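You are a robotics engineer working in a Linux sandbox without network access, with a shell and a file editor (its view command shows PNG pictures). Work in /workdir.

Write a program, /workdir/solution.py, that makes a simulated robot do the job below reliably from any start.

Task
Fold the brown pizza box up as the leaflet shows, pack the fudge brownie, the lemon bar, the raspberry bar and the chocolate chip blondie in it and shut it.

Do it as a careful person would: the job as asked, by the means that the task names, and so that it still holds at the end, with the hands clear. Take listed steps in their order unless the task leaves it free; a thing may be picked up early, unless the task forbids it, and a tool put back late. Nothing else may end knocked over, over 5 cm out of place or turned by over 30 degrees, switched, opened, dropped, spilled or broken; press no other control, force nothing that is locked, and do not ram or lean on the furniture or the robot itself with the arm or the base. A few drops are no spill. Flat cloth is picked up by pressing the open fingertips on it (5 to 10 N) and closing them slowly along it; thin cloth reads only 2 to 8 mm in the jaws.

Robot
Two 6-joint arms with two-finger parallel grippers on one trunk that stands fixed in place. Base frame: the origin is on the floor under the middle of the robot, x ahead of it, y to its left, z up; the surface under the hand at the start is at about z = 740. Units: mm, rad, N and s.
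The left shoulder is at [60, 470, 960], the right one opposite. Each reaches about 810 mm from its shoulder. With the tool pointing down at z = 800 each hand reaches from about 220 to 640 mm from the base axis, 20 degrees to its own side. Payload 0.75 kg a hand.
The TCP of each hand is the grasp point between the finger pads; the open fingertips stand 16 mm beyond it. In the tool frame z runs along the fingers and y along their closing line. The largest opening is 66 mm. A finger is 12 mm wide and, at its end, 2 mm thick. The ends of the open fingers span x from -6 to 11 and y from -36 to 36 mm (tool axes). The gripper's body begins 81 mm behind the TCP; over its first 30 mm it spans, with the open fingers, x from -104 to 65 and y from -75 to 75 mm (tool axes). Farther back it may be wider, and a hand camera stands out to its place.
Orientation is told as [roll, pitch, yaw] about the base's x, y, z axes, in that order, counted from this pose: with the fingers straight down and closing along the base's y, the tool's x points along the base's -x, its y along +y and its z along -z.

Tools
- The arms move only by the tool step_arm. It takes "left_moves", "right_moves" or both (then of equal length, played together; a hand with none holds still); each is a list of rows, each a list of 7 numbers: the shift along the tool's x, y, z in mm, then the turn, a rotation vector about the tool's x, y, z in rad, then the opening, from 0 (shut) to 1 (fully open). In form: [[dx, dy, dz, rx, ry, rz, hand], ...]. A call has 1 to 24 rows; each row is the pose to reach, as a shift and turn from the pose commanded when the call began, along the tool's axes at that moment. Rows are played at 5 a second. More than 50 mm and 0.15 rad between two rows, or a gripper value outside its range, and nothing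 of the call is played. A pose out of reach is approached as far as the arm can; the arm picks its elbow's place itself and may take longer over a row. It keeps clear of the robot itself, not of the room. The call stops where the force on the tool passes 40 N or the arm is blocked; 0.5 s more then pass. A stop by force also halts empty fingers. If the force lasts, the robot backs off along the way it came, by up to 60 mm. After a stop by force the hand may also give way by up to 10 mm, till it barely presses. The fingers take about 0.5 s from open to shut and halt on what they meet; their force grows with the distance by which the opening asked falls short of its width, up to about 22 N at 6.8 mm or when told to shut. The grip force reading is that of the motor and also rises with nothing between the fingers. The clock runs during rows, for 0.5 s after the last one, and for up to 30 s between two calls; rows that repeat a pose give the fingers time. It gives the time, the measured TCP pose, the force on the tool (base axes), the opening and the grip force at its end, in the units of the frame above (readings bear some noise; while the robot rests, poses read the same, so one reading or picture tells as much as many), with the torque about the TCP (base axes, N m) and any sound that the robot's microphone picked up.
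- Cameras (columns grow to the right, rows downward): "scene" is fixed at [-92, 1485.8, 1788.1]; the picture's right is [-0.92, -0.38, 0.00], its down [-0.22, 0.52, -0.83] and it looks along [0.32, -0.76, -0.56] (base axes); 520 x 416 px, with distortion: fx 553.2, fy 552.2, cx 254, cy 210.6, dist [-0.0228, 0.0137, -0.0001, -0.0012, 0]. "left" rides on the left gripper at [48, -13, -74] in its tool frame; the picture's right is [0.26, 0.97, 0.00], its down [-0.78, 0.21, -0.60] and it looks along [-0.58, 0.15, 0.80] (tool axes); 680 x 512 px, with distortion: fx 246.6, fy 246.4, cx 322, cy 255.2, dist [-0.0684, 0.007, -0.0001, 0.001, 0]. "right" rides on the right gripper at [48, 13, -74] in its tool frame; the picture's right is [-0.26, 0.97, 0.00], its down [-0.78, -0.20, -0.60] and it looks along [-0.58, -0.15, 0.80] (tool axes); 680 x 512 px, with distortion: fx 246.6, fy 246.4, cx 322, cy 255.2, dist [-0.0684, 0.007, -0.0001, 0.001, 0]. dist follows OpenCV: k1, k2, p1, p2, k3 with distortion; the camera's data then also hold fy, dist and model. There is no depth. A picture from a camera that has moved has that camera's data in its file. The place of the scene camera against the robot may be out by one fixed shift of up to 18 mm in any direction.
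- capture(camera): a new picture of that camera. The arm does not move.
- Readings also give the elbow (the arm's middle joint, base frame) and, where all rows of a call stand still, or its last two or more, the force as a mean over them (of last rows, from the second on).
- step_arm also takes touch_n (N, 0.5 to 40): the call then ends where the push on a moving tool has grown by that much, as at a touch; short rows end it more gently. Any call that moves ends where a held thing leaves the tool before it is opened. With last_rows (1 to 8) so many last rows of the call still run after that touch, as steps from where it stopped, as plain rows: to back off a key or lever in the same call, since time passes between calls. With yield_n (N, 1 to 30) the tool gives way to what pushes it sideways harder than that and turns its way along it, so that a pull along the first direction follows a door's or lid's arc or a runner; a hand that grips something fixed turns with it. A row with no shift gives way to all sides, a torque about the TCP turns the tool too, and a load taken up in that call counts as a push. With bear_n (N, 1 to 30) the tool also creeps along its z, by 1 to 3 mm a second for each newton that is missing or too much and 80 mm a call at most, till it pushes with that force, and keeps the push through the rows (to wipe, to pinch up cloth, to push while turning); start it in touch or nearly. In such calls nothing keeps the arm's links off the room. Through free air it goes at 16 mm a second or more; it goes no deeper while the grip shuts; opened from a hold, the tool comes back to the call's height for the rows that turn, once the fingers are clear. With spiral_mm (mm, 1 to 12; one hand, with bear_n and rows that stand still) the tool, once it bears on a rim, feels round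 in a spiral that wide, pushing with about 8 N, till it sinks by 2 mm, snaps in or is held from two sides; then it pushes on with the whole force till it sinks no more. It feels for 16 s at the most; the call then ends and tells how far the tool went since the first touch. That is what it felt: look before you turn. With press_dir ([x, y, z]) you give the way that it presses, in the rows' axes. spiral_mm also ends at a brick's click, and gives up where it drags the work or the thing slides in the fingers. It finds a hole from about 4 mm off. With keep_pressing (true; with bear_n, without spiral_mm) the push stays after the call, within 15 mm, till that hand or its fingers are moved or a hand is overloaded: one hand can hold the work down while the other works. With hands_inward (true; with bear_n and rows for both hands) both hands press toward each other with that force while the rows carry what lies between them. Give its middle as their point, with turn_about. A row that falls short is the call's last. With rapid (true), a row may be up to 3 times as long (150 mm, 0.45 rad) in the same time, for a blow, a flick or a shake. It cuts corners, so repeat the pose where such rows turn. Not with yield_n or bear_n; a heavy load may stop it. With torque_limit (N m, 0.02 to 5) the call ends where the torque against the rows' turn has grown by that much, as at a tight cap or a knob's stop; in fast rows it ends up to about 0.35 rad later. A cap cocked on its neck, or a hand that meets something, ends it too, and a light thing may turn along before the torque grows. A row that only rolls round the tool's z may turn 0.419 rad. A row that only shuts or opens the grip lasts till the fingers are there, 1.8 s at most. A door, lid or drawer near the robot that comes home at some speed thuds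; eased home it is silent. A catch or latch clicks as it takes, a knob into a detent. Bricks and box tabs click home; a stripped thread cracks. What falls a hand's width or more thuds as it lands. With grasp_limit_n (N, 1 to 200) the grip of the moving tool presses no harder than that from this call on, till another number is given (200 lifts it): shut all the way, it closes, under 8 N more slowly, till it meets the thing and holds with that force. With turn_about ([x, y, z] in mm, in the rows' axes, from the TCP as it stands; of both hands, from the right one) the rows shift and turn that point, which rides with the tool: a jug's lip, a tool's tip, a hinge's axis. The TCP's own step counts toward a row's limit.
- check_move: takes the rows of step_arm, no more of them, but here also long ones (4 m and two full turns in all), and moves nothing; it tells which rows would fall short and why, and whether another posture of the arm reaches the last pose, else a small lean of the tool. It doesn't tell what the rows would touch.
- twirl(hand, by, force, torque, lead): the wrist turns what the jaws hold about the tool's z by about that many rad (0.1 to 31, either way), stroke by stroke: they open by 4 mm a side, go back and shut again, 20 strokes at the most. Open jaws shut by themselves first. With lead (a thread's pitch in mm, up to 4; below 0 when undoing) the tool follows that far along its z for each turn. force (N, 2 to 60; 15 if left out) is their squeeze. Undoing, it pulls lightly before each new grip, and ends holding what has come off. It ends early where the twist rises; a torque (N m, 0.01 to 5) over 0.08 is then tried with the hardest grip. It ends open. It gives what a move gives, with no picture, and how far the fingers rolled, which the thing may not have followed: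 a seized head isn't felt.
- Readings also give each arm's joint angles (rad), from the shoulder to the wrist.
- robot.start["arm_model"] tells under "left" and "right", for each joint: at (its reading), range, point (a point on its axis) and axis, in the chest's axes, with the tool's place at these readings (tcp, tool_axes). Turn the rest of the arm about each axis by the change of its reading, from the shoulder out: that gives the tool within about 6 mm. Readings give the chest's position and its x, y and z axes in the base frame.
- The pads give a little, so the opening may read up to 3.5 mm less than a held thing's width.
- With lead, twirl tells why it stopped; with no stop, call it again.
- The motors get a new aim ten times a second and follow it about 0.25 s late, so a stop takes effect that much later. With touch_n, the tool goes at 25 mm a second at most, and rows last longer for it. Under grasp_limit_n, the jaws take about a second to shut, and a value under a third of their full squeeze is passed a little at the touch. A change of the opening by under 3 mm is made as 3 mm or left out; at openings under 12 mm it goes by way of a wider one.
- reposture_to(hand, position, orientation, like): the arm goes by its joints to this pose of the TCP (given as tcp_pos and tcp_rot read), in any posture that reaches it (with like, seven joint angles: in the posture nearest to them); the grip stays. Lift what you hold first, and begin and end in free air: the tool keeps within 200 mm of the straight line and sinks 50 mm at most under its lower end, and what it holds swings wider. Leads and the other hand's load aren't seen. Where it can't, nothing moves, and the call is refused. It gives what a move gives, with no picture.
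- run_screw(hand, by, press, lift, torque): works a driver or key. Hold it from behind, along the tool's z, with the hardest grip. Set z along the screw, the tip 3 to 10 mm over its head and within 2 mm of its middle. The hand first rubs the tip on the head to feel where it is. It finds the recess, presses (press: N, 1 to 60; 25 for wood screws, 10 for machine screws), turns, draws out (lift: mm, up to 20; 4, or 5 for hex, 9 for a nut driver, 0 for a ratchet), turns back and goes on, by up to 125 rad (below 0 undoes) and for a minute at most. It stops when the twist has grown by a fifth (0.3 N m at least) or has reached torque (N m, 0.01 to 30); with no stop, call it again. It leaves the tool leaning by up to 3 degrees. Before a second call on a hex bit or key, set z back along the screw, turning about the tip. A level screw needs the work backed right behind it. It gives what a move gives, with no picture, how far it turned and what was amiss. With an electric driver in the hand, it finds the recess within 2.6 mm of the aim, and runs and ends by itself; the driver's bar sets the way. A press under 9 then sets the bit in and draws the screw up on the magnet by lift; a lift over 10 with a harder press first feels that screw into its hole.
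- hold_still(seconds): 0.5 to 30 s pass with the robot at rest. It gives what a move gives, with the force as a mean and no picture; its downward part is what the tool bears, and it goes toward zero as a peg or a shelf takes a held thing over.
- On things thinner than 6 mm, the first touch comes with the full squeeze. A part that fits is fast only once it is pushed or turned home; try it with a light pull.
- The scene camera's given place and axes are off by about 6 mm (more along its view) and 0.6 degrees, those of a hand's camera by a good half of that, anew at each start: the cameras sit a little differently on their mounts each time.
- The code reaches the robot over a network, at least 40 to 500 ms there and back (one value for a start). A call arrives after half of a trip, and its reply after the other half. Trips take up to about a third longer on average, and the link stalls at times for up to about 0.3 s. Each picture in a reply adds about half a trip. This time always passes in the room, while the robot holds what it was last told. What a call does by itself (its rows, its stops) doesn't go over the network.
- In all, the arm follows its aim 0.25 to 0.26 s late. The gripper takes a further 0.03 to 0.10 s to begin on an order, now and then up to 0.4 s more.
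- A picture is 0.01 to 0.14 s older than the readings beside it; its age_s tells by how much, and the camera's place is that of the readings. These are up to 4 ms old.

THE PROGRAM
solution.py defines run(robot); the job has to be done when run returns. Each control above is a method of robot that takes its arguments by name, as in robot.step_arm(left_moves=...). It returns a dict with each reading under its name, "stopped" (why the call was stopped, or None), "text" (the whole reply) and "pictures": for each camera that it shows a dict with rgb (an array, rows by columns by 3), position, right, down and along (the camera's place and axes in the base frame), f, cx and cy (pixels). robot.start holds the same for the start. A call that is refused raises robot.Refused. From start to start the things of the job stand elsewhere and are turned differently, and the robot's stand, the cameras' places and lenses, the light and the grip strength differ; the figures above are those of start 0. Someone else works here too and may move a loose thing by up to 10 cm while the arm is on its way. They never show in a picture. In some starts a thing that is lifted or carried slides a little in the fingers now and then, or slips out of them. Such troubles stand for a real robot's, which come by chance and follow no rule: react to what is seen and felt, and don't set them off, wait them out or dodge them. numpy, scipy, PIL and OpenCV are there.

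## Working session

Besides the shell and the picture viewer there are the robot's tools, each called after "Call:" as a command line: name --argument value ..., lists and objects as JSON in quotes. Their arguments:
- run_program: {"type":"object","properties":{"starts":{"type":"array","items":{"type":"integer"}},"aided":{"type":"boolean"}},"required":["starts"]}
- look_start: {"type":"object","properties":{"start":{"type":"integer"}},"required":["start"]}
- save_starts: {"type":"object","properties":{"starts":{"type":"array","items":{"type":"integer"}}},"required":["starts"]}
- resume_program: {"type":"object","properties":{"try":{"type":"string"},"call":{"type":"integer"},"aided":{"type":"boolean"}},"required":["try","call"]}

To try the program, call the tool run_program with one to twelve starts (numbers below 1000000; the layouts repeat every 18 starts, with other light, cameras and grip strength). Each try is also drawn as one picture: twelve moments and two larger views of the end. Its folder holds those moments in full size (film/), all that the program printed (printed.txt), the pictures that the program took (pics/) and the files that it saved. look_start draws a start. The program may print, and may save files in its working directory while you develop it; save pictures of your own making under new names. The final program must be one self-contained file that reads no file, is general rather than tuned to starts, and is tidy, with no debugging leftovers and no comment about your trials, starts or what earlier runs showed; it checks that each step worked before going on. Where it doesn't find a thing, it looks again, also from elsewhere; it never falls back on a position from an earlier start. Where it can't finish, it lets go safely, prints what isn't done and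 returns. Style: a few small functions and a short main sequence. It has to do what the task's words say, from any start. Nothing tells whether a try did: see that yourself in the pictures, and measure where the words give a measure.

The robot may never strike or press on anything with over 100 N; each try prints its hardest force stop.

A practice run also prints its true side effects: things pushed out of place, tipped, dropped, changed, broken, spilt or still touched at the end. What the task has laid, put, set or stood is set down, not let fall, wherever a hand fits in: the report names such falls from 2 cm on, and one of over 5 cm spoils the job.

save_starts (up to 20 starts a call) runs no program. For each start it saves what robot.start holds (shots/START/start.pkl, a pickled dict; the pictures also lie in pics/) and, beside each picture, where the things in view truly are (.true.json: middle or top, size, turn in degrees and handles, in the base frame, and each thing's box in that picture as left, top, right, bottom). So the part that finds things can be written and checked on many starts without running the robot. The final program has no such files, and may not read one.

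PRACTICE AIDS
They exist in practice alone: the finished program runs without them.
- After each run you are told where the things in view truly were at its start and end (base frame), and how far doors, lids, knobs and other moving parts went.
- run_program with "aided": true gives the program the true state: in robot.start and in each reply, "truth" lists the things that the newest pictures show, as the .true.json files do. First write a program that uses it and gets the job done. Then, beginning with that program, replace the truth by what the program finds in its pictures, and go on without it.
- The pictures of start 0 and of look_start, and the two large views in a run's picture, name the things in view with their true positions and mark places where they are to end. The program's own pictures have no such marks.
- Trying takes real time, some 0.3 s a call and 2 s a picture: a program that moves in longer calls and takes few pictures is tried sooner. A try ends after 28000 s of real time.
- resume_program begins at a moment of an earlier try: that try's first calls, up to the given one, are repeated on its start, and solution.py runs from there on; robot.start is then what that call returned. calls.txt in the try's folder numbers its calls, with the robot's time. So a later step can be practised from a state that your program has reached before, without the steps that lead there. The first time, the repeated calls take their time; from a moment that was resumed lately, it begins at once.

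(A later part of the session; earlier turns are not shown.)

View /workdir/v/a.png

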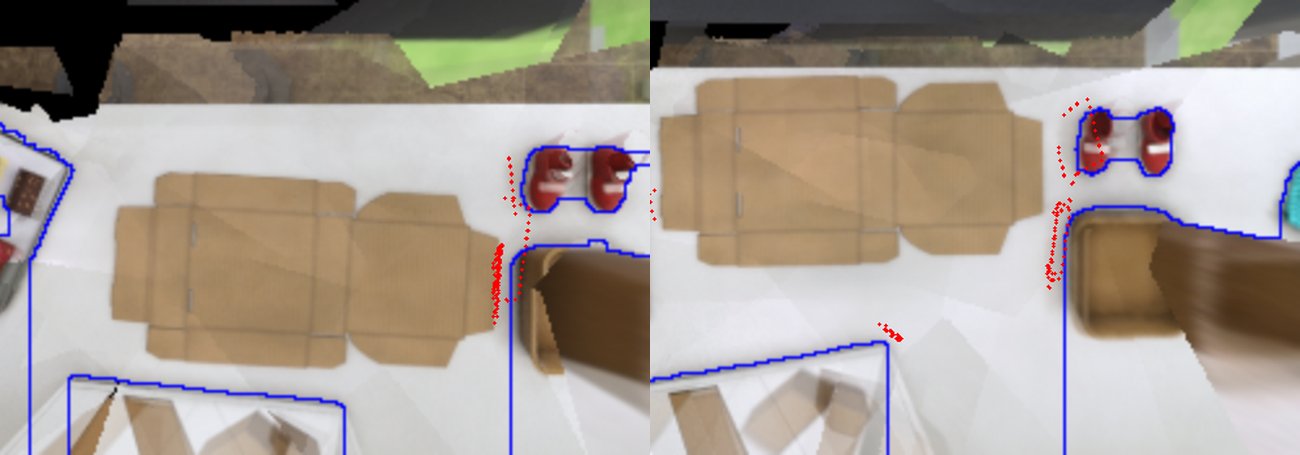

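View /workdir/runs/098_start12/film.png

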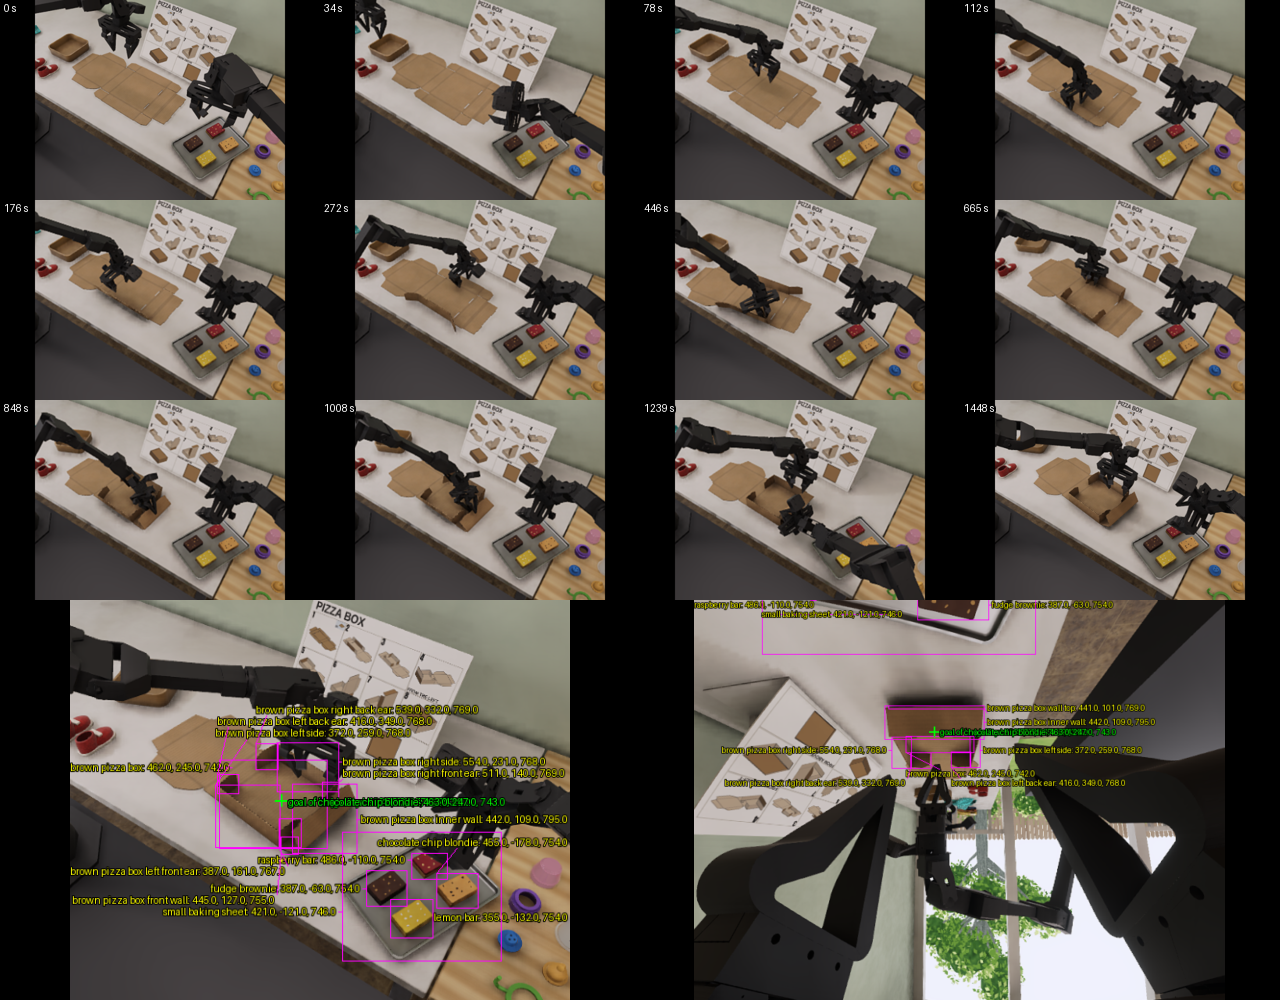

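```bash
cd /workdir && wc -l src/*.py && cat src/front.py
```

```text
  218 src/arm.py
  161 src/bars.py
   91 src/blank.py
  112 src/box.py
   59 src/dev.py
   14 src/e1.py
   12 src/e2.py
  102 src/front.py
   88 src/geo.py
  280 src/hands.py
  162 src/lid.py
   66 src/room.py
   61 src/survey.py
   97 src/view.py
 1523 total
# ---------------------------------------------------------------- the front wall
PROD = leaning(70, 80)


def prod(box, y, z):
    """The shut right fingers coming from the front near the wall's left end, their lower corner at (y, z)."""
    return box.base @ at([-62, y, z], PROD, (11, 0, TIP))


def along_chain(y, links):
    """The point (y, z) that is reached from a crease at y by (length, angle from the table) links."""
    return np.array([y, CARD / 2]) + sum(length * np.array([np.sign(y) * cos(a), sin(a)]) for length, a in links)


def pin_floor(arm, box, point):
    """Hold the box down with the shut fingers on its floor."""
    jaws = look(arm, box, point, -Y, 130)
    arm.go(jaws.outer(0, 70), 0)
    arm.travel(arm.T)
    arm.go(jaws.outer(0, 8), step=14)
    arm.go(jaws.outer(0, 0), step=4)
    for _ in range(2):
        arm.press([(arm.T, 0)] * 2, -16 * Z)


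def bear_on_wall(right, box, weight, rows=3):
    """Press the front wall's top down and a little inward; tells whether the tabs clicked."""
    push = -weight * Z + min(7, 0.45 * weight) * box.base[:3, 1]
    return 'click' in right.press([(prod(box, -80, 57), 0)] * rows, push, (15, 0, 0))['text']


def raise_front(left, right, box):
    """Draw the front wall upright with the right fingertips just past its top, and hold it there."""
    def past_top(front, plate):
        return prod(box, *along_chain(-96.5, [(59.8, front), (10, plate), (CARD / 2, plate - 90)]))

    pin_floor(left, box, [-40, 25, CARD])
    first = box['front'], box['front'] + box['top'] + box['inner']
    right.go(right.T, 0)
    right.travel(past_top(*first) @ pose(-70 * Z))
    right.go(past_top(*first) @ pose(-8 * Z), step=12)
    right.go(past_top(*first), step=3)
    trace(right, 'touch')  #D
    keys = np.linspace((*first, 0), (91, 186, 11), 6)
    for start, end in zip(keys, keys[1:]):
        path = [(past_top(front, plate), 0) for front, plate, _ in steps(start, end, 4)]
        right.press(path, end[2] * (0.45 * box.base[:3, 1] - Z), (11, 0, TIP))
        trace(right, f'f{end[0]:.0f}')  #D
    for weight in (13, 20, 27, 32):
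        bear_on_wall(right, box, weight)
        trace(right, f'N{weight}')  #D
    let_up(left)
    for name, angle in (('front', 90), ('top', 15), ('inner', 95)):
        box.expect(name, angle, 5)


def roll_in(left, right, box):
    """Turn the inner wall down with the left hand while the right one presses its tabs into their slots."""
    jaws = Jaws(left, box, [50, -96.5, 0], -Y)
    left.go(jaws.outer(4, 90, 0, 50), 50)
    left.travel(left.T)
    keys = [(4, 90, 50), (4, 62, 50), (3, 50, 48), (3, 40, 43), (2.5, 30, 37), (2, 20, 24), (2, 15, 16)]
    keys += [(2, 15, gap) for gap in (12, 8.5) + (20, 12, 8.5) * 4]
    for k, (start, end) in enumerate(zip(keys, keys[1:])):
        left.load(-2 * Z, jaws.tip(-40))
        reply = left.follow([(jaws.outer(x, z, 0, gap), gap) for x, z, gap in steps(start, end, 5)], grasp_limit_n=14)
        trace(left, f'z{end[1]}')  #D
        clicked = 'click' in reply['text'] or bear_on_wall(right, box, 32 if k < 8 else 35, 24 if end[2] < 10 else 2)
        trace(right, 'R')  #D
        if clicked:
            break
    right.load()
    right.go(prod(box, -81, 80), step=4)
    right.go(prod(box, -190, 130))
    left.load()
    left.go(left.T, 66, rest=2)
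    left.rise(100)
    return clicked


def lock_front(left, right, box):
    """Stand the front wall up and roll the inner wall over till its tabs hold."""
    for _ in range(4):
        make_room(left, box, [(left, (50, -96, 15), -Z), (left, (-40, 25, CARD), -Z),
                              (right, (-62, -135, 50), PROD[:, 2]), (right, (-62, -80, 45), PROD[:, 2])])
        for sx, side in SIDES.items():
            if box[side] < 87:
                take_wall(left, box, sx)
        mark('square')  #D
        raise_front(left, right, box)
        mark('raised')  #D
        clicked = roll_in(left, right, box)
        watch(right, box)
        for name, angle in (('front', 90), ('top', 88), ('inner', 90)) if clicked else (('front', 55), ('top', 25), ('inner', 85)):
            box.expect(name, angle, 4 if clicked else 15)
        look(left, box, [0, -96.5, 0], -Y, 130)
        if clicked and box['front'] > 82:
            return
        raise Trouble('once')  #D
    raise Trouble('the front wall does not lock')
```

```bash
cd /workdir && cat src/hands.py
```

```text
# ---------------------------------------------------------------- what the hands do to card
SIDES = {-1: 'left', 1: 'right'}


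class Jaws:
    """Poses for jaws that close across a line on the box: x outward from the line, z up from the table."""

    def __init__(self, arm, box, point, out):
        self.frame = box.base @ pose(point, np.c_[out, np.cross(Z, out), Z])
        self.out, self.along = self.frame[:3, 0], self.frame[:3, 1]
        self.flip = -1 if cos(heading(self.along) - arm.away(self.frame[:3, 3])) > 0 else 1

    def tip(self, gap):
        """The outer fingertip in the tool's frame; the inner one for a gap below 0."""
        return np.array([0, self.flip * gap / 2, TIP])

    def outer(self, x, z, tilt=0, gap=0):
        """The outer fingertip at (x, z), the hand leaning inward by tilt."""
        return self.frame @ at([x, 0, z], turn(-Y, tilt) @ axes(-Z, self.flip * X), self.tip(gap))

    def inner(self, x, z, tilt, gap):
        return self.outer(x, z, tilt, -gap)

    def inner_x(self, T, gap):
        return xf(inv(self.frame) @ T, self.tip(-gap))[0]


def steps(start, end, count):
    return np.linspace(start, end, count + 1)[1:]


def watch(right, box):
    """Put the right hand where it sees the box from the front, out of the left hand's way."""
    middle = np.r_[np.clip(box.base[:2, 3], (380, 130), (460, 280)), TABLE]
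    right.travel(at(middle + (-60, -340, 230), leaning(42, 80, 15)))
    right.go(right.T, 66, grasp_limit_n=200)


def look(arm, box, point, out, height=115):
    """Find the box from above a point of it, and again from higher up if need be. Gives the jaws' poses there."""
    for lift in (0, 90, 170):
        arm.go(arm.drawn_in(Jaws(arm, box, point, out).outer(10, height + lift)), 66, step=40, grasp_limit_n=200)
        views = [a.view() for a in (arm, arm.other) if a.gap > 60]
        before = box.base[:3, 3]
        if box.locate(views, 24, 8) or box.locate(views, 130, 40):
            compare(box, views)  #D
            if norm(box.base[:3, 3] - before) < 50:
                return Jaws(arm, box, point, out)
        else: compare(box, views, 'LOST')  #D
    raise Trouble('the box is not where it can be seen')


def land(arm, jaws, x, gap, weight, nudge=0):
    """Set the outer fingertip on the table at x and lean till the inner one bears too. Gives that tilt and height."""
    tilt = -4.
    arm.go(jaws.outer(x + nudge, 90, tilt, gap), gap)
    arm.travel(arm.T)
    arm.go(jaws.outer(x + nudge, 8, tilt, gap), step=14)
    if nudge:
        arm.follow(arm.line(jaws.outer(x + nudge, 2, tilt, gap), step=3))
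        arm.go(jaws.outer(x, 1.5, tilt, gap), step=3)
    arm.go(jaws.outer(x, -1, tilt, gap), step=4)
    for share in (0.6, 1, 1):
        arm.press([(jaws.outer(x, -0.5, tilt, gap), gap)] * 2, -share * weight * Z, jaws.tip(20))
    while tilt < -1.5 and arm.moment @ jaws.along < 0.004 * arm.force[2]:
        tilt += 0.3
        arm.press([(jaws.outer(x, -0.5, tilt, gap), gap)] * 2, -weight * Z)
    return tilt, -0.5 - gap * sin(tilt)


def drag(arm, box, spot):
    """Slide the blank to a spot with both fingertips pressed on its floor."""
    jaws = look(arm, box, [0, 35, CARD], -Y)
    land(arm, jaws, 33, 66, 14)
    way = np.r_[(spot - box.base)[:2, 3], 0]
    path = arm.line(pose(way + 6 * unit(way)) @ arm.T, step=8)
    for first in range(0, len(path), 6):
        arm.press(path[first:first + 6], -14 * Z + 5.6 * unit(way))
    box.base = pose(way) @ box.base
    let_up(arm)


def let_up(arm):
    arm.load(-3 * Z)
    arm.go(arm.T, rest=1)
    arm.rise()


def take_wall(arm, box, sx, spot=None):
    """Grip a side wall, which sets it upright, and slide the box by it to a spot."""
    jaws = look(arm, box, [sx * 91.4, 35, 0], sx * X)
    arm.go(jaws.outer(4, 75), 50)
    arm.travel(arm.T)
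    arm.go(jaws.outer(4, 24), step=12)
    arm.go(jaws.outer(-2, 24, 5), 0, rest=6, grasp_limit_n=8)
    arm.go(arm.T, rest=4, grasp_limit_n=16)
    if spot is not None:
        goal = spot @ inv(box.base) @ arm.T
        arm.follow([(between(arm.T, goal, t), 0) for t in steps(0, 1, 2 * len(arm.line(goal)))])
        box.base = spot
    trace(arm, 'wall')  #D
    arm.go(arm.T, 30, rest=1)
    arm.rise(70)
    box.expect(SIDES[sx], 88, 5)


def plan_move(arm, box, touches, shove):
    """Where to slide the box for these touches: (bother left, bother saved, spot, wall to take it by or 0)."""
    plans = []
    for sx in [sx for sx, side in SIDES.items() if box[side] > 65] or [0]:
        grip = (arm, (sx * 91.4, 35, 24), -Z)
        spot, left, saved = box.room.best_spot(box, touches + [grip], shove, sx != 0)
        plans.append((left + arm.strain(box.point(*grip[1])[None], -Z[None])[0], saved, spot, sx))
    return min(plans, key=lambda plan: plan[0])


def make_room(arm, box, touches, shove=0 * X):
    """Slide the box to where these touches are in easy reach and nothing is in the way."""
    for _ in range(4):
        left, saved, spot, sx = plan_move(arm, box, touches, shove)
        if saved >= 1.5: print(f'   plan {left:.1f} {saved:.1f}', spot[:2, 3], round(heading(spot[:3, 0])), sx)  #D
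        if saved < 1.5:
            break
        take_wall(arm, box, sx, spot) if sx else drag(arm, box, spot)
        look(arm, box, [sx * 91.4, 35, 0], sx * X if sx else -Y)
    box.spot = box.base


def pry(arm, jaws, tilt, z, angle, end, least):
    """Pinch a low panel between its edge and the pinned inner fingertip and tip it up.

    The blank is pushed along a little as the hand leans, which keeps the edge on the outer finger.
    Gives the inner fingertip's place, the tilt, and whether the panel has folded between the jaws.
    """
    def pinch():
        arm.press([(arm.T, max(least, arm.gap - 18))] * 7, -26 * Z, grasp_limit_n=6)

    def rock(to, rows, squeeze=14):
        x = jaws.inner_x(arm.T, arm.gap)
        keys = steps((x, tilt), (x - 0.3 * max(to - tilt, 0) - (squeeze > 0 > tilt), to), rows)
        path = [(jaws.inner(u, z, a, arm.gap), max(least, arm.gap - squeeze)) for u, a in keys]
        arm.press(path, -26 * Z - squeeze / 4 * jaws.out, jaws.tip(-60), grasp_limit_n=7.5)
        return to

    if angle < 3:  # Lifted a hair, the edge stays up by a millimetre, and the finger gets a deeper hold.
        level, wide = tilt, arm.gap
        pinch()
        tilt = rock(level + 2, 3)
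        arm.press([(arm.T, min(wide + 3, 66))] * 4, -26 * Z)
        tilt = rock(level - 0.2, 3, 0)
    pinch()
    width = arm.gap
    stiff = [(a, 1) for a in np.arange(9, 20, 1.5)] if angle < 6 else [(15, 5)]
    for to, rows in [(2.5, 4), (7.5, 4), *stiff, (24, 6), (36, 9), (end, 7)]:
        tilt = rock(to, rows)
        if rows > 1: trace(arm, f'a{tilt:.0f}')  #D
        if arm.gap < width - 11:
            break
    return jaws.inner_x(arm.T, arm.gap), tilt, arm.gap < width - 11 and angle + tilt > 29


def stroke(arm, box, jaws, width, angle, peak, wait, apex=None):
    """Bend a panel once toward `peak` degrees, the inner fingertip pinning the card inside its crease."""
    reach = apex or width * cos(angle) + CARD / 2 * sin(angle)
    pin = min(63 - reach, 8 if apex else width - 3 if angle > 12 else 12)
    gap, rest = min(66, reach + pin + 4), 180 - peak
    end = 35 if pin > 45 else 40 if pin > 30 else 38 if apex and angle > 15 else 46
    if peak > 90 + end:
        least = (pin * sin(rest) + CARD / 2 * (1 - cos(rest))) / sin(end + rest)
    else:
        least = (pin - width * cos(rest)) * cos(end) + width * sin(rest) * sin(end) + 1
    tilt, z = land(arm, jaws, reach - 4 if apex else gap - pin, gap, 26 if angle < 40 else 18, 12 if apex else 0)
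    x = first = jaws.inner_x(arm.T, gap)
    folded = angle > 40
    if not folded:
        x, tilt, folded = pry(arm, jaws, tilt, z, angle, end, least)

    def lean(to, count, weight, **options):
        path = [(jaws.inner(x, z, a, g), g) for a, g in steps((tilt, arm.gap), to, count)]
        arm.press(path, -weight * Z, jaws.tip(-60), **options)
        trace(arm, f'f{to[0]:.0f}')  #D
        return to[0]

    if folded:
        half = max(tilt, 0.8 * end), 0.75 * arm.gap + 0.25 * least
        for key in (half, *steps(half, (end, least), 2)):
            tilt = lean(key, 6, 20, grasp_limit_n=14)
        arm.robot.hold_still(seconds=wait)
    arm.force_trim = 0
    lean((25 if folded else min(tilt, 36), 66), 9 if folded else 3, 10)
    slid = min(x - first + gap - reach - pin, 0) * jaws.out
    back = np.r_[(box.spot - box.base)[:2, 3], 0] - slid
    back *= min(1, 50 / norm(back))
    if norm(back) > 8:
        arm.press(arm.line(pose(back) @ arm.T, step=7), -12 * Z + 5 * unit(back), jaws.tip(-60))
        slid = slid + back
    box.base = pose(slid) @ box.base
    if apex and angle > 15:
        arm.load(-3 * Z)
        arm.go(arm.T, rest=1)
        arm.load()
        arm.go(arm.T @ pose(-100 * Z), step=10)
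    else:
        let_up(arm)


def crease_needs(arm, point, out, width):
    """The touches of a stroke, and how it shoves the box along."""
    return [(arm, point + (width + 4) * out, -Z), (arm, point - 20 * out + CARD * Z, sin(46) * out - cos(46) * Z)], -20 * out


def crease(arm, box, name, width, goal, peak):
    """Work a crease till its panel stays up at the goal by itself."""
    k = BLANK.names.index(name)
    point, out = np.r_[BLANK.outlines[k][:2].mean(0), 0], np.cross(Z, BLANK.axis[k])
    for tries in range(16):
        if not tries or norm((box.base - box.spot)[:3, 3]) > 40:
            make_room(arm, box, *crease_needs(arm, point, out, width))
        jaws = look(arm, box, point, out)
        angle = box[name] + (box['top'] if name == 'inner' else 0)
        if angle > goal:
            return
        if norm((box.base - box.spot)[:3, 3]) > 40:
            continue
        apex = 53.2 * cos(angle) + max(0, 6.6 * cos(angle + box['top'])) + CARD / 2 if name == 'front' else None
        wait = 0.5 if name == 'flap' or angle < 40 and peak > 150 else 25
        stroke(arm, box, jaws, width, angle, peak, wait, apex)
        box.expect(name, 55, 30)
        if name == 'inner':
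            box.expect('top', 5, 1)
        for other in ['inner', *SIDES.values()] if name == 'front' else []:
            box.expect(other)
        for ear in (' front ear', ' back ear') if name in SIDES.values() and angle > 40 else ():
            box.expect(name + ear, -12, 15)
    raise Trouble(f'the {name} crease does not stay folded')


def fold_sides(arm, box):
    """Fold up both side walls, first the one that is easier to get at."""
    def bother(sx):
        return plan_move(arm, box, *crease_needs(arm, sx * 91.4 * X, sx * X, 53))[0]

    for sx in sorted(SIDES, key=bother):
        crease(arm, box, SIDES[sx], 53, 84, 162)


def fold_ear(arm, box, sx, sy):
    """Pin the floor with one fingertip in a corner and sweep the ear round with the other."""
    name = SIDES[sx] + (' front ear' if sy < 0 else ' back ear')
    for _ in range(4):
        make_room(arm, box, [(arm, (sx * 76, sy * 62, CARD), -Z), (arm, (sx * 110, sy * 120, CARD), -Z)])
        look(arm, box, [sx * 60, sy * 80, 0], sy * Y, 130)
        if box[name] > 62:
            return
        pin = np.array([sx * 76.4, sy * 62.3, CARD])
        flip = Jaws(arm, box, pin, sy * Y).flip

        def held(swing, gap, z=-0.5):
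            out = np.array([-sx * cos(swing), -sy * sin(swing), 0])
            return box.base @ at(pin + z * Z, turn(np.cross(out, Z), 5) @ axes(-Z, flip * out), (0, -flip * gap / 2, TIP))

        def sweep(keys):
            for start, end in zip(keys, keys[1:]):
                arm.press([(held(*key), key[1]) for key in steps(start, end, 5)], -13 * Z, (0, -20 * flip, TIP))

        arm.travel(held(-146, 66, 90))
        arm.go(held(-146, 66, 8), step=14)
        arm.go(held(-146, 66, -1), step=4)
        for _ in range(2):
            arm.press([(held(-146, 66), 66)] * 2, -13 * Z, (0, -20 * flip, TIP))
        sweep([(-146, 66), (-128, 66), (-110, 60), (-85, 45), (-65, 28), (-46, 15), (-27, 3)])
        trace(arm, 'in')  #D
        arm.robot.hold_still(seconds=30)
        sweep([(-27, arm.gap + 3), (-45, 18), (-62, 30), (-85, 46), (-120, 60)])
        arm.rise(80)
        box.expect(name, 70, 30)
        box.expect(name.split()[0], 76)
    raise Trouble(f'the {name} does not stay folded')
```

```bash
cd /workdir && cat src/geo.py src/arm.py src/box.py src/room.py
```

```text
import cv2
import numpy as np
from numpy.linalg import inv, norm
from scipy.ndimage import map_coordinates
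from scipy.optimize import least_squares
from scipy.spatial.transform import Rotation as Rot

# ---------------------------------------------------------------- geometry (mm and degrees)
X, Y, Z = np.eye(3)
DOWN = np.diag([-1., 1, -1])
TIP = 16.0


def sin(degrees):
    return np.sin(np.radians(degrees))


def cos(degrees):
    return np.cos(np.radians(degrees))


def unit(v):
    v = np.asarray(v, float)
    return v / norm(v, axis=-1, keepdims=True)


def heading(v):
    return np.degrees(np.arctan2(v[1], v[0]))


def pose(p=(0, 0, 0), R=np.eye(3)):
    T = np.eye(4)
    T[:3, :3], T[:3, 3] = R, p
    return T


def turn(axis, degrees):
    return Rot.from_rotvec(np.radians(degrees) * unit(axis)).as_matrix()


def rotvec(R):
    return Rot.from_matrix(R).as_rotvec()


def nudged(v):
    """The pose of a small shift (mm) and turn (degrees)."""
    return pose(v[:3], Rot.from_rotvec(np.radians(v[3:])).as_matrix())


def axes(z, y):
    z = unit(z)
    y = unit(y - z * (z @ y))
    return np.c_[np.cross(y, z), y, z]


def at(p, R, local=(0, 0, TIP)):
    """The pose with these axes whose point `local` lies at p."""
    return pose(np.array(p, float) - R @ local, R)


def between(A, B, t):
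    swing = Rot.from_rotvec(rotvec(A[:3, :3].T @ B[:3, :3]) * t).as_matrix()
    return pose(A[:3, 3] + (B[:3, 3] - A[:3, 3]) * t, A[:3, :3] @ swing)


def xf(T, points):
    return np.asarray(points, float) @ T[:3, :3].T + T[:3, 3]


def nearest_rotation(M):
    u, _, vt = np.linalg.svd(M)
    return u @ vt


def offset(T):
    """The shift (mm) and turn (degrees) of a pose."""
    return np.r_[T[:3, 3], np.degrees(rotvec(T[:3, :3]))]


def leaning(tilt, toward, spin=0):
    """Tool axes with the fingers tilted toward a heading; with no spin the camera is underneath."""
    return turn(Z, toward) @ turn(Y, -tilt) @ turn(Z, spin) @ DOWN


class Trouble(Exception):
    """A step could not be done."""


# ---------------------------------------------------------------- the arms
JOINTS = [0, 1, 3, 4, 5, 6]
# Likely size of an arm's errors: base (6), joint zeros (6), link lengths (15), camera mount (6).
ARM_ERROR = np.r_[[3.8] * 3, [0.33] * 3, 0.45, 0.35, 0.25, 1.5, 1.6, 1.9, [0.4] * 15, [2.8] * 3, [0.25] * 3]


class Chain:
    """An arm's kinematics, with given errors."""

    def __init__(self, model, chest, error=np.zeros(33)):
        base = pose(chest) @ nudged(error[:6])
        shifts = np.cumsum(np.r_[0, 0, 0, error[12:27]].reshape(6, 3), 0)
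        self.axis = unit(np.array(model['axis'])[JOINTS]) @ base[:3, :3].T
        self.point = xf(base, np.array(model['point'])[JOINTS] + shifts)
        self.zero = np.array(model['at'])[JOINTS] - np.radians(error[6:12])
        self.limits = np.array(model['range'])[JOINTS].T
        self.home = base @ pose(model['tcp'] + shifts[-1], nearest_rotation(np.array(model['tool_axes']).T))
        self.camera_error = nudged(error[27:])

    def links(self, q):
        """The tool's pose, and each joint's axis with a point on it."""
        turns = Rot.from_rotvec(self.axis * (q - self.zero)[:, None]).as_matrix()
        R, t, lines = np.eye(3), np.zeros(3), []
        for axis, point, turned in zip(self.axis, self.point, turns):
            lines.append((R @ axis, R @ point + t))
            t, R = t + R @ (point - turned @ point), R @ turned
        return (pose(t, R) @ self.home, *np.swapaxes(lines, 0, 1))

    def tool(self, q):
        return self.links(q)[0]

    def torques(self, q, force, point):
        """Joint torques (N m) to hold the arm up, and to exert a force at a point of the tool."""
        T, axis, on = self.links(q)
        masses = [(on[2], 2), (on[4], 5), (xf(T, -120 * Z), 6)]
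        weight = sum((axis * np.cross(p - on, -9.81 * Z)).sum(1) * (np.arange(6) < n) for p, n in masses)
        return weight / 1000, (axis * np.cross(xf(T, point) - on, force)).sum(1) / 1000

    def solve(self, T, q):
        """The joint angles for a pose, starting from q; None if it is out of reach."""
        for _ in range(40):
            now, axis, on = self.links(q)
            miss = np.r_[T[:3, 3] - now[:3, 3], 200 * rotvec(T[:3, :3] @ now[:3, :3].T)]
            if norm(miss) < 0.02:
                break
            J = np.c_[np.cross(axis, now[:3, 3] - on), 200 * axis].T
            step = np.linalg.solve(J.T @ J + 4 * np.eye(6), J.T @ miss)
            q = np.clip(q + step * min(1, 0.4 / abs(step).max()), *self.limits)
        return q if norm(miss) < 0.5 else None


class Arm:
    """Moves one hand to true poses, leading the command by what friction, weight and load take."""

    def __init__(self, robot, hand):
        self.robot, self.hand, self.other = robot, hand, None
        self.model = robot.start['arm_model'][hand], robot.start['chest position']
        self.told = self.true = Chain(*self.model)
        self.mount = inv(self.told.home) @ camera_pose(robot.start['pictures'][hand])
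        self.note(robot.start)
        self.q, self.lean, self.opening = self.q_read, np.zeros(6), self.gap
        self.force_asked, self.force_point, self.force_trim = np.zeros(3), np.zeros(3), 0
        self.command = self.aim()

    def note(self, reply):
        def read(name):
            return np.array(reply[f'{self.hand}_{name}'])

        self.reading = pose(read('tcp_pos'), Rot.from_euler('xyz', read('tcp_rot')).as_matrix() @ DOWN)
        joints = read('joint angles')[JOINTS]
        solved = self.told.solve(self.reading, joints)
        self.q_read = joints if solved is None else solved
        self.force, self.moment, self.gap = read('contact_force'), read('moment'), float(read('finger_gap'))

    @property
    def T(self):
        return self.true.tool(self.q)

    def away(self, point):
        """The heading from the shoulder to a point."""
        return heading(point - self.true.point[1])

    def strain(self, tips, pointing):
        """How awkward it is to have the fingertips there: too far out, too near in, or the wrist too straight."""
        wrist = tips - 216 * pointing - self.true.point[1]
        out = norm(wrist[:, :2], axis=1)
        slope = np.arctan2(wrist[:, 2], out) - np.arccos(np.minimum(norm(wrist, axis=1) / 606, 1))
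        forearm = np.c_[wrist[:, :2] * (np.cos(slope) / out)[:, None], np.sin(slope)]
        bend = np.degrees(np.arccos(np.clip((forearm * pointing).sum(1), -1, 1)))
        far = np.hypot(out - 302, wrist[:, 2] - 47) - 268
        near = np.maximum(310 - norm((tips - self.true.point[1])[:, :2], axis=1), 280 - tips[:, 0])
        near = np.maximum(near, 270 - tips[:, 0] + 216 * pointing[:, 0] * (pointing[:, 2] > -0.6))
        return (np.array([far / 8, near / 10, (26 - bend) / 5]).clip(0) ** 2).sum(0)

    def aim(self):
        weight, load = self.told.torques(self.q, self.force_asked, self.force_point)
        friction = [3, 7.7, 5, 3.3, 4.5, 3.5] + abs(weight - load) * [0, 1.1, 0.7, 0, 0, 0]
        lead = [0, -2.2, -0.6, 0, 0, 0] - weight * [0, 2, 1.1, 10, 5.7, 0] + load * [5, 5.6, 3, 11, 7, 30]
        return self.told.tool(self.q + (lead + self.lean * friction) / 1000)

    def line(self, T, opening=None, step=20):
        """A straight path from where the hand is, as (pose, opening in mm) for each row."""
        start, opening = self.T, self.opening if opening is None else opening
        move = offset(inv(start) @ T)
        rows = int(max(norm(move[:3]) / step, norm(move[3:]) / 7)) + 1
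        return [(between(start, T, (i + 1) / rows), opening) for i in range(rows)]

    def commands(self, path):
        joints = [self.q]
        for T, _ in path:
            joints.append(self.true.solve(T, joints[-1]))
            if joints[-1] is None:
                raise Trouble(f'the {self.hand} hand cannot reach {T[:3, 3].round()}')
        commands, last = [], self.command
        for q, (_, opening) in zip(joints[1:], path):
            self.lean, self.q, self.opening = np.clip(self.lean + (q - self.q) / 0.002, -1, 1), q, opening
            aim = self.aim()
            move = offset(inv(last) @ aim)
            rows = int(max(norm(move[:3]) / 48, norm(move[3:]) / 8.3)) + 1
            commands += [(between(last, aim, (i + 1) / rows), opening) for i in range(rows)]
            last = aim
        return commands

    def rows(self, commands):
        moves = [(inv(self.command) @ T, opening) for T, opening in commands]
        self.command = commands[-1][0]
        return [np.r_[T[:3, 3], rotvec(T[:3, :3]), np.clip(opening / 66, 0, 1)].tolist() for T, opening in moves]

    def follow(self, path, **options):
        return play({self: path}, **options)

    def go(self, T, opening=None, step=20, rest=0, **options):
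        path = self.line(T, opening, step)
        return self.follow(path + path[-1:] * rest, **options)

    def load(self, force=(0, 0, 0), point=(0, 0, TIP)):
        """From the next move on, exert this force at this point of the tool."""
        self.force_asked, self.force_point = np.array(force, float), point
        self.force_trim *= any(force)

    def press(self, path, force, point=(0, 0, TIP), **options):
        """Follow a path while pushing; the downward push is trimmed by what is felt."""
        self.load(force + self.force_trim * Z, point)
        reply = self.follow(path, **options)
        if not reply['stopped']:
            self.force_trim += np.clip(0.7 * (force[2] + self.force[2]), -5, 5)
        return reply

    def posture(self, T):
        """The joint angles with the least twisted wrist for a pose; None if it is out of reach."""
        seeds = [np.array([np.radians(self.away(T[:3, 3])), 0.5, 1, roll, bend, -roll])
                 for roll in (0, -1.2, 1.2) for bend in (0.8, -0.6)]
        found = [q for q in (self.true.solve(T, seed) for seed in [self.q] + seeds) if q is not None]
        return min(found, key=lambda q: abs(q[3]) + abs(q[5]) + 0.1 * abs(q - self.q).sum(), default=None)

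    def travel(self, T):
        """Go by the joints through free air; this also puts the robot's aim in step with ours."""
        q = self.posture(T)
        if q is None:
            raise Trouble(f'the {self.hand} hand cannot reach {T[:3, 3].round()}')
        self.load()
        self.lean, self.q = np.clip(self.lean + (q - self.q) / 0.002, -1, 1), q
        self.command = self.aim()
        angles = Rot.from_matrix(self.command[:3, :3] @ DOWN).as_euler('xyz')
        reply = self.robot.reposture_to(hand=self.hand, position=self.command[:3, 3].tolist(),
                                        orientation=angles.tolist(), like=np.insert(q, 2, 0).tolist())
        take_in([self], reply)

    def drawn_in(self, T):
        """The pose, shifted level toward the shoulder if it is too far out for its height."""
        wrist = xf(T, -200 * Z) - self.true.point[1]
        spare = np.sqrt(592 ** 2 - wrist[2] ** 2) / norm(wrist[:2]) - 1
        return pose(min(spare, 0) * wrist * (1, 1, 0)) @ T

    def rise(self, height=75, opening=None, step=14):
        self.load()
        self.go(self.drawn_in(pose(height * Z) @ self.T), opening, step)

    def view(self):
        """A picture from this hand, placed by the arm's true kinematics."""
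        view = View(self.robot.capture(camera=self.hand)['pictures'][self.hand], self.hand)
        told = pose(self.reading[:3, 3], view.T[:3, :3] @ self.mount[:3, :3].T)
        q = self.told.solve(told, self.q_read)
        view.q = self.q_read if q is None else q
        view.T = self.camera(self.true, view.q)
        return view

    def camera(self, chain, q):
        return chain.tool(q) @ self.mount @ chain.camera_error


def take_in(moved, reply):
    """Note a reply's readings; a stop leaves both arms aiming at where they are."""
    for arm in (moved[0], moved[0].other):
        arm.note(reply)
        if reply['stopped']:
            arm.lean, arm.command = np.zeros(6), arm.reading
            arm.q = arm.q_read if arm in moved else arm.q
        elif f'{arm.hand} hand out of reach' in reply['text']:
            arm.q = arm.q_read
            arm.command = arm.aim()
    extras(reply)  #D


def play(paths, **options):
    """Play the arms' paths together, up to a stop."""
    commands = {arm: arm.commands(path) for arm, path in paths.items()}
    count = max(map(len, commands.values()))
    for first in range(0, count, 24):
        rows = {f'{arm.hand}_moves': arm.rows((list_ + list_[-1:] * count)[first:min(first + 24, count)])
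                for arm, list_ in commands.items()}
        reply = next(iter(paths)).robot.step_arm(**rows, **options)
        take_in(list(paths), reply)
        if reply['stopped']:
            break
    return reply


# ---------------------------------------------------------------- finding the box
TABLE = 740.0
EVERY_EDGE = np.ones(len(BLANK.owner), bool)


def on_table(x, y, yaw):
    return pose([x, y, TABLE], turn(Z, yaw))


def slide_to_fit(views, base, angles, span, swing):
    """Shift and turn the box on the table till card is where it should be and table is round it."""
    frames = BLANK.frames(base, angles)
    card = placed(frames, BLANK.face_owner, BLANK.face)
    around = xf(base, np.mgrid[-200:201:20, -270:440:20, 0:1].reshape(3, -1).T)
    tests = []
    for view in views:
        bare = around[np.isinf(BLANK.hits(frames, view.T[:3, 3], around).min(0))]
        tests.append((view, cv2.GaussianBlur((view.card - 0.5) * view.clear, (0, 0), 2.5),
                      xf(inv(base), np.r_[card, bare]), np.r_[np.ones(len(card)), -np.ones(len(bare))]))

    def score(B):
        return sum(view.read(image, view.pixels(xf(B, points))) @ signs for view, image, points, signs in tests)

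    count = 4 if span > 60 else 2
    step = np.array([span, span, swing]) / count
    while step[0] > 2.5:
        moves = np.mgrid[(slice(-count, count + 1),) * 3].reshape(3, -1).T * step
        base = max((base @ pose([x, y, 0], turn(Z, yaw)) for x, y, yaw in moves), key=score)
        step, count = step / 2, 2 if step[0] > 12 else 1
    return base


def fit_edges(views, base, angles, expected, spread, slack, reaches, chosen=EVERY_EDGE):
    """Refine the box's pose and creases on its edges; also how sure that is, and what share of them is found."""
    start, prior = base, 1 / np.r_[slack, spread] ** 2
    for reach in reaches:
        frames = BLANK.frames(base, angles)
        pivots = np.r_[[base[:3, 3]] * 3, placed(frames, np.arange(len(angles)), BLANK.hinge)]
        pins = np.radians(np.r_[base[:3, :3].T, placed(frames, np.arange(len(angles)), BLANK.axis, 0)])
        found = []
        for view in views:
            index, point, normal, outline, miss, strength = view.matches(frames, angles, chosen, reach)
            slope = np.stack([((view.pixels(point + 0.1 * e) - view.pixels(point)) * normal).sum(1) * 10
                              for e in (X, Y, Z)], 1)
            turning = np.einsum('nkj,nj->nk', np.cross(pins, point[:, None] - pivots), slope)
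            turning[:, 3:] *= BLANK.moves[:, BLANK.owner[index]].T
            found.append((np.c_[slope @ base[:3, :3], turning], miss, strength > 0.3, outline))
        J, miss, good, outline = map(np.concatenate, zip(*found))
        noise, change = np.where(outline, 1.15, 2.8), np.zeros(len(prior))
        for _ in range(3):
            weight = good / noise ** 2 / (1 + ((miss - J @ change) / (noise * (0.2 * reach + 0.3))) ** 2)
            sureness = J.T * weight @ J + np.diag(prior)
            pull = np.r_[offset(inv(base) @ start), expected - angles] * prior
            change = np.linalg.solve(sureness, J.T @ (weight * miss) + pull)
        base, angles = base @ nudged(change[:6]), angles + change[6:]
    return base, angles, sureness, (good & outline & (abs(miss) < 1.2)).sum() / max(outline.sum(), 80)


def scan_crease(views, base, angles, k, expected, spread):
    """The angle of crease k at which the panels that it carries best match the pictures."""
    def score(angle):
        tried = np.where(np.arange(len(angles)) == k, angle, angles)
        frames = BLANK.frames(base, tried)
        total = -2 * ((angle - expected) / spread) ** 2
        for view in views:
            _, _, pixel, normal, outline = view.edges(frames, tried, BLANK.moves[k, BLANK.owner])
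            total += (view.strength(pixel, normal, outline, 2)[1].max(1) - 0.36) @ (1 + outline) + view.cover(frames) / 150
        return total

    lowest = -50 if 'ear' in BLANK.names[k] else -3
    return max(np.arange(max(expected - 2.5 * spread, lowest), min(expected + 2.5 * spread, 130), 2.5), key=score)


class Box:
    """What is known of the box: the pose of its floor and the angle of each crease."""

    def __init__(self):
        self.base = self.spot = on_table(430, 220, 0)
        self.room = None
        self.angles, self.spread = np.zeros(len(BLANK.names)), np.full(len(BLANK.names), 0.2)

    def __getitem__(self, name):
        return self.angles[BLANK.names.index(name)]

    @property
    def yaw(self):
        return heading(self.base[:3, 0])

    def point(self, *local):
        return xf(self.base, local)

    def expect(self, name, angle=None, spread=8):
        k = BLANK.names.index(name)
        self.angles[k], self.spread[k] = self.angles[k] if angle is None else angle, spread

    def locate(self, views, span, swing):
        """Update from pictures if the box is found in them, this near to where it was."""
        self.before = self.base, self.angles.copy(), self.spread.copy()  #D
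        slack, open_ = [30, 30, 0.6, 0.15, 0.15, 10], np.flatnonzero(self.spread > 6)
        base = slide_to_fit(views, on_table(*self.base[:2, 3], self.yaw), self.angles, span, swing)
        settled = ~BLANK.moves[open_].any(0)[BLANK.owner]
        base, angles, _, _ = fit_edges(views, base, self.angles, self.angles, self.spread, slack, (10, 5, 3), settled)
        for k in 2 * sorted(open_, key=lambda k: -self.spread[k]):
            angles[k] = scan_crease(views, base, angles, k, self.angles[k], self.spread[k])
        base, angles, sureness, share = fit_edges(views, base, angles, self.angles, self.spread, slack, (5, 3, 2, 2))
        self.share = share  #D
        if share > 0.55:
            bent = np.where(self.spread > 0.3, 3, 0)
            self.base, self.angles, self.spread = base, angles, np.hypot(np.sqrt(np.diag(inv(sureness)))[6:], bent)
        return share > 0.55


# ---------------------------------------------------------------- room to work in
def from_above(views, points):
    """The colours of points (rows, columns, 3), mostly from the pictures that look straight down on them."""
    total, colour = 1e-9, 0
    for view in views:
        pixels, rays = view.pixels(points), unit(points - view.T[:3, 3])
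        weight = (rays[..., 2:] ** 4) * ((view.read(view.clear, pixels) > 0.99) & (rays @ view.T[:3, 2] > 0.3))[..., None]
        total = total + weight
        colour = colour + weight * np.stack([view.read(view.rgb[..., k], pixels) for k in range(3)], -1)
    return (colour / total).astype(np.float32)


def square(size):
    return np.ones((size, size), np.uint8)


class Room:
    """The table's front edge, and how far each place is from the things that stand about."""

    CELLS = np.mgrid[100:800:4, -500:900:4, TABLE:TABLE + 1].T[0].swapaxes(0, 1)

    def __init__(self, views, box):
        colour = from_above(views, self.CELLS)
        green = colour[..., 1]
        bare = (colour.min(2) > 0.8 * colour.max(2)) & (green > 0.72)
        bare &= green > 0.9 * cv2.morphologyEx(green, cv2.MORPH_CLOSE, square(5))
        card = BLANK.flat_panel(xf(inv(box.base), self.CELLS).reshape(-1, 3)).reshape(bare.shape) >= 0
        card = cv2.dilate(card.astype(np.uint8), square(5)) > 0
        x = self.CELLS[..., 0]
        ahead = ~card & (abs(self.CELLS[..., 1] - 200) < 400)
        self.edge = x[np.argmax((bare & ahead).sum(1) > 0.7 * ahead.sum(1)), 0]
        taken = (~bare & ~card & (x > self.edge + 24)).astype(np.uint8)
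        _, label, stats, _ = cv2.connectedComponentsWithStats(taken)
        taken = cv2.morphologyEx(taken * (stats[label, cv2.CC_STAT_AREA] > 8), cv2.MORPH_CLOSE, square(9))
        taken |= np.maximum.accumulate(taken * (x > 500))
        self.gaps = 4 * (cv2.distanceTransform(1 - taken, cv2.DIST_L2, 5) - cv2.distanceTransform(taken, cv2.DIST_L2, 5))

    def clearance(self, points):
        cells = (points[..., :2] - self.CELLS[0, 0, :2]) / 4
        return map_coordinates(self.gaps, [cells[..., 0], cells[..., 1]], order=1, mode='nearest')

    def bother(self, box, spots, touches, shove):
        """How badly the box would lie at each spot, for touches (arm, tip, pointing) that shove it along."""
        def spread(points, shift=1):
            return np.einsum('sij,nj->sni', spots[:, :3, :3], points) + shift * spots[:, None, :3, 3]

        card = placed(BLANK.frames(np.eye(4), box.angles), BLANK.owner, BLANK.point)[BLANK.crease < 0][::3]
        total = (14 - self.clearance(spread(np.r_[card, card + shove])).min(1)).clip(0) ** 2 / 64
        for arm, tip, pointing in touches:
            tips = spread([tip])[:, 0]
            total += arm.strain(tips, spread([pointing], 0)[:, 0])
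            if tip[2] < 1:
                total += (np.maximum(22 - self.clearance(tips), self.edge + 20 - tips[:, 0]).clip(0) / 5) ** 2
        return total

    def best_spot(self, box, touches, shove, turning):
        """The best spot near the box for these touches, and how much bother it has and saves."""
        yaws = np.arange(-30, 21, 5) if turning else []
        spots = np.array([box.base] + [on_table(x, y, yaw) for x in range(320, 541, 10) for y in range(60, 341, 10)
                                       for yaw in [box.yaw, *yaws]])
        corners = [(0, -200, 0, 1), (0, 350, 0, 1)]
        bother = self.bother(box, spots, touches, shove)
        bother += norm((spots - box.base) @ np.transpose(corners), axis=1).mean(1) / 150
        return spots[bother.argmin()], bother.min(), bother[0] - bother.min()
```

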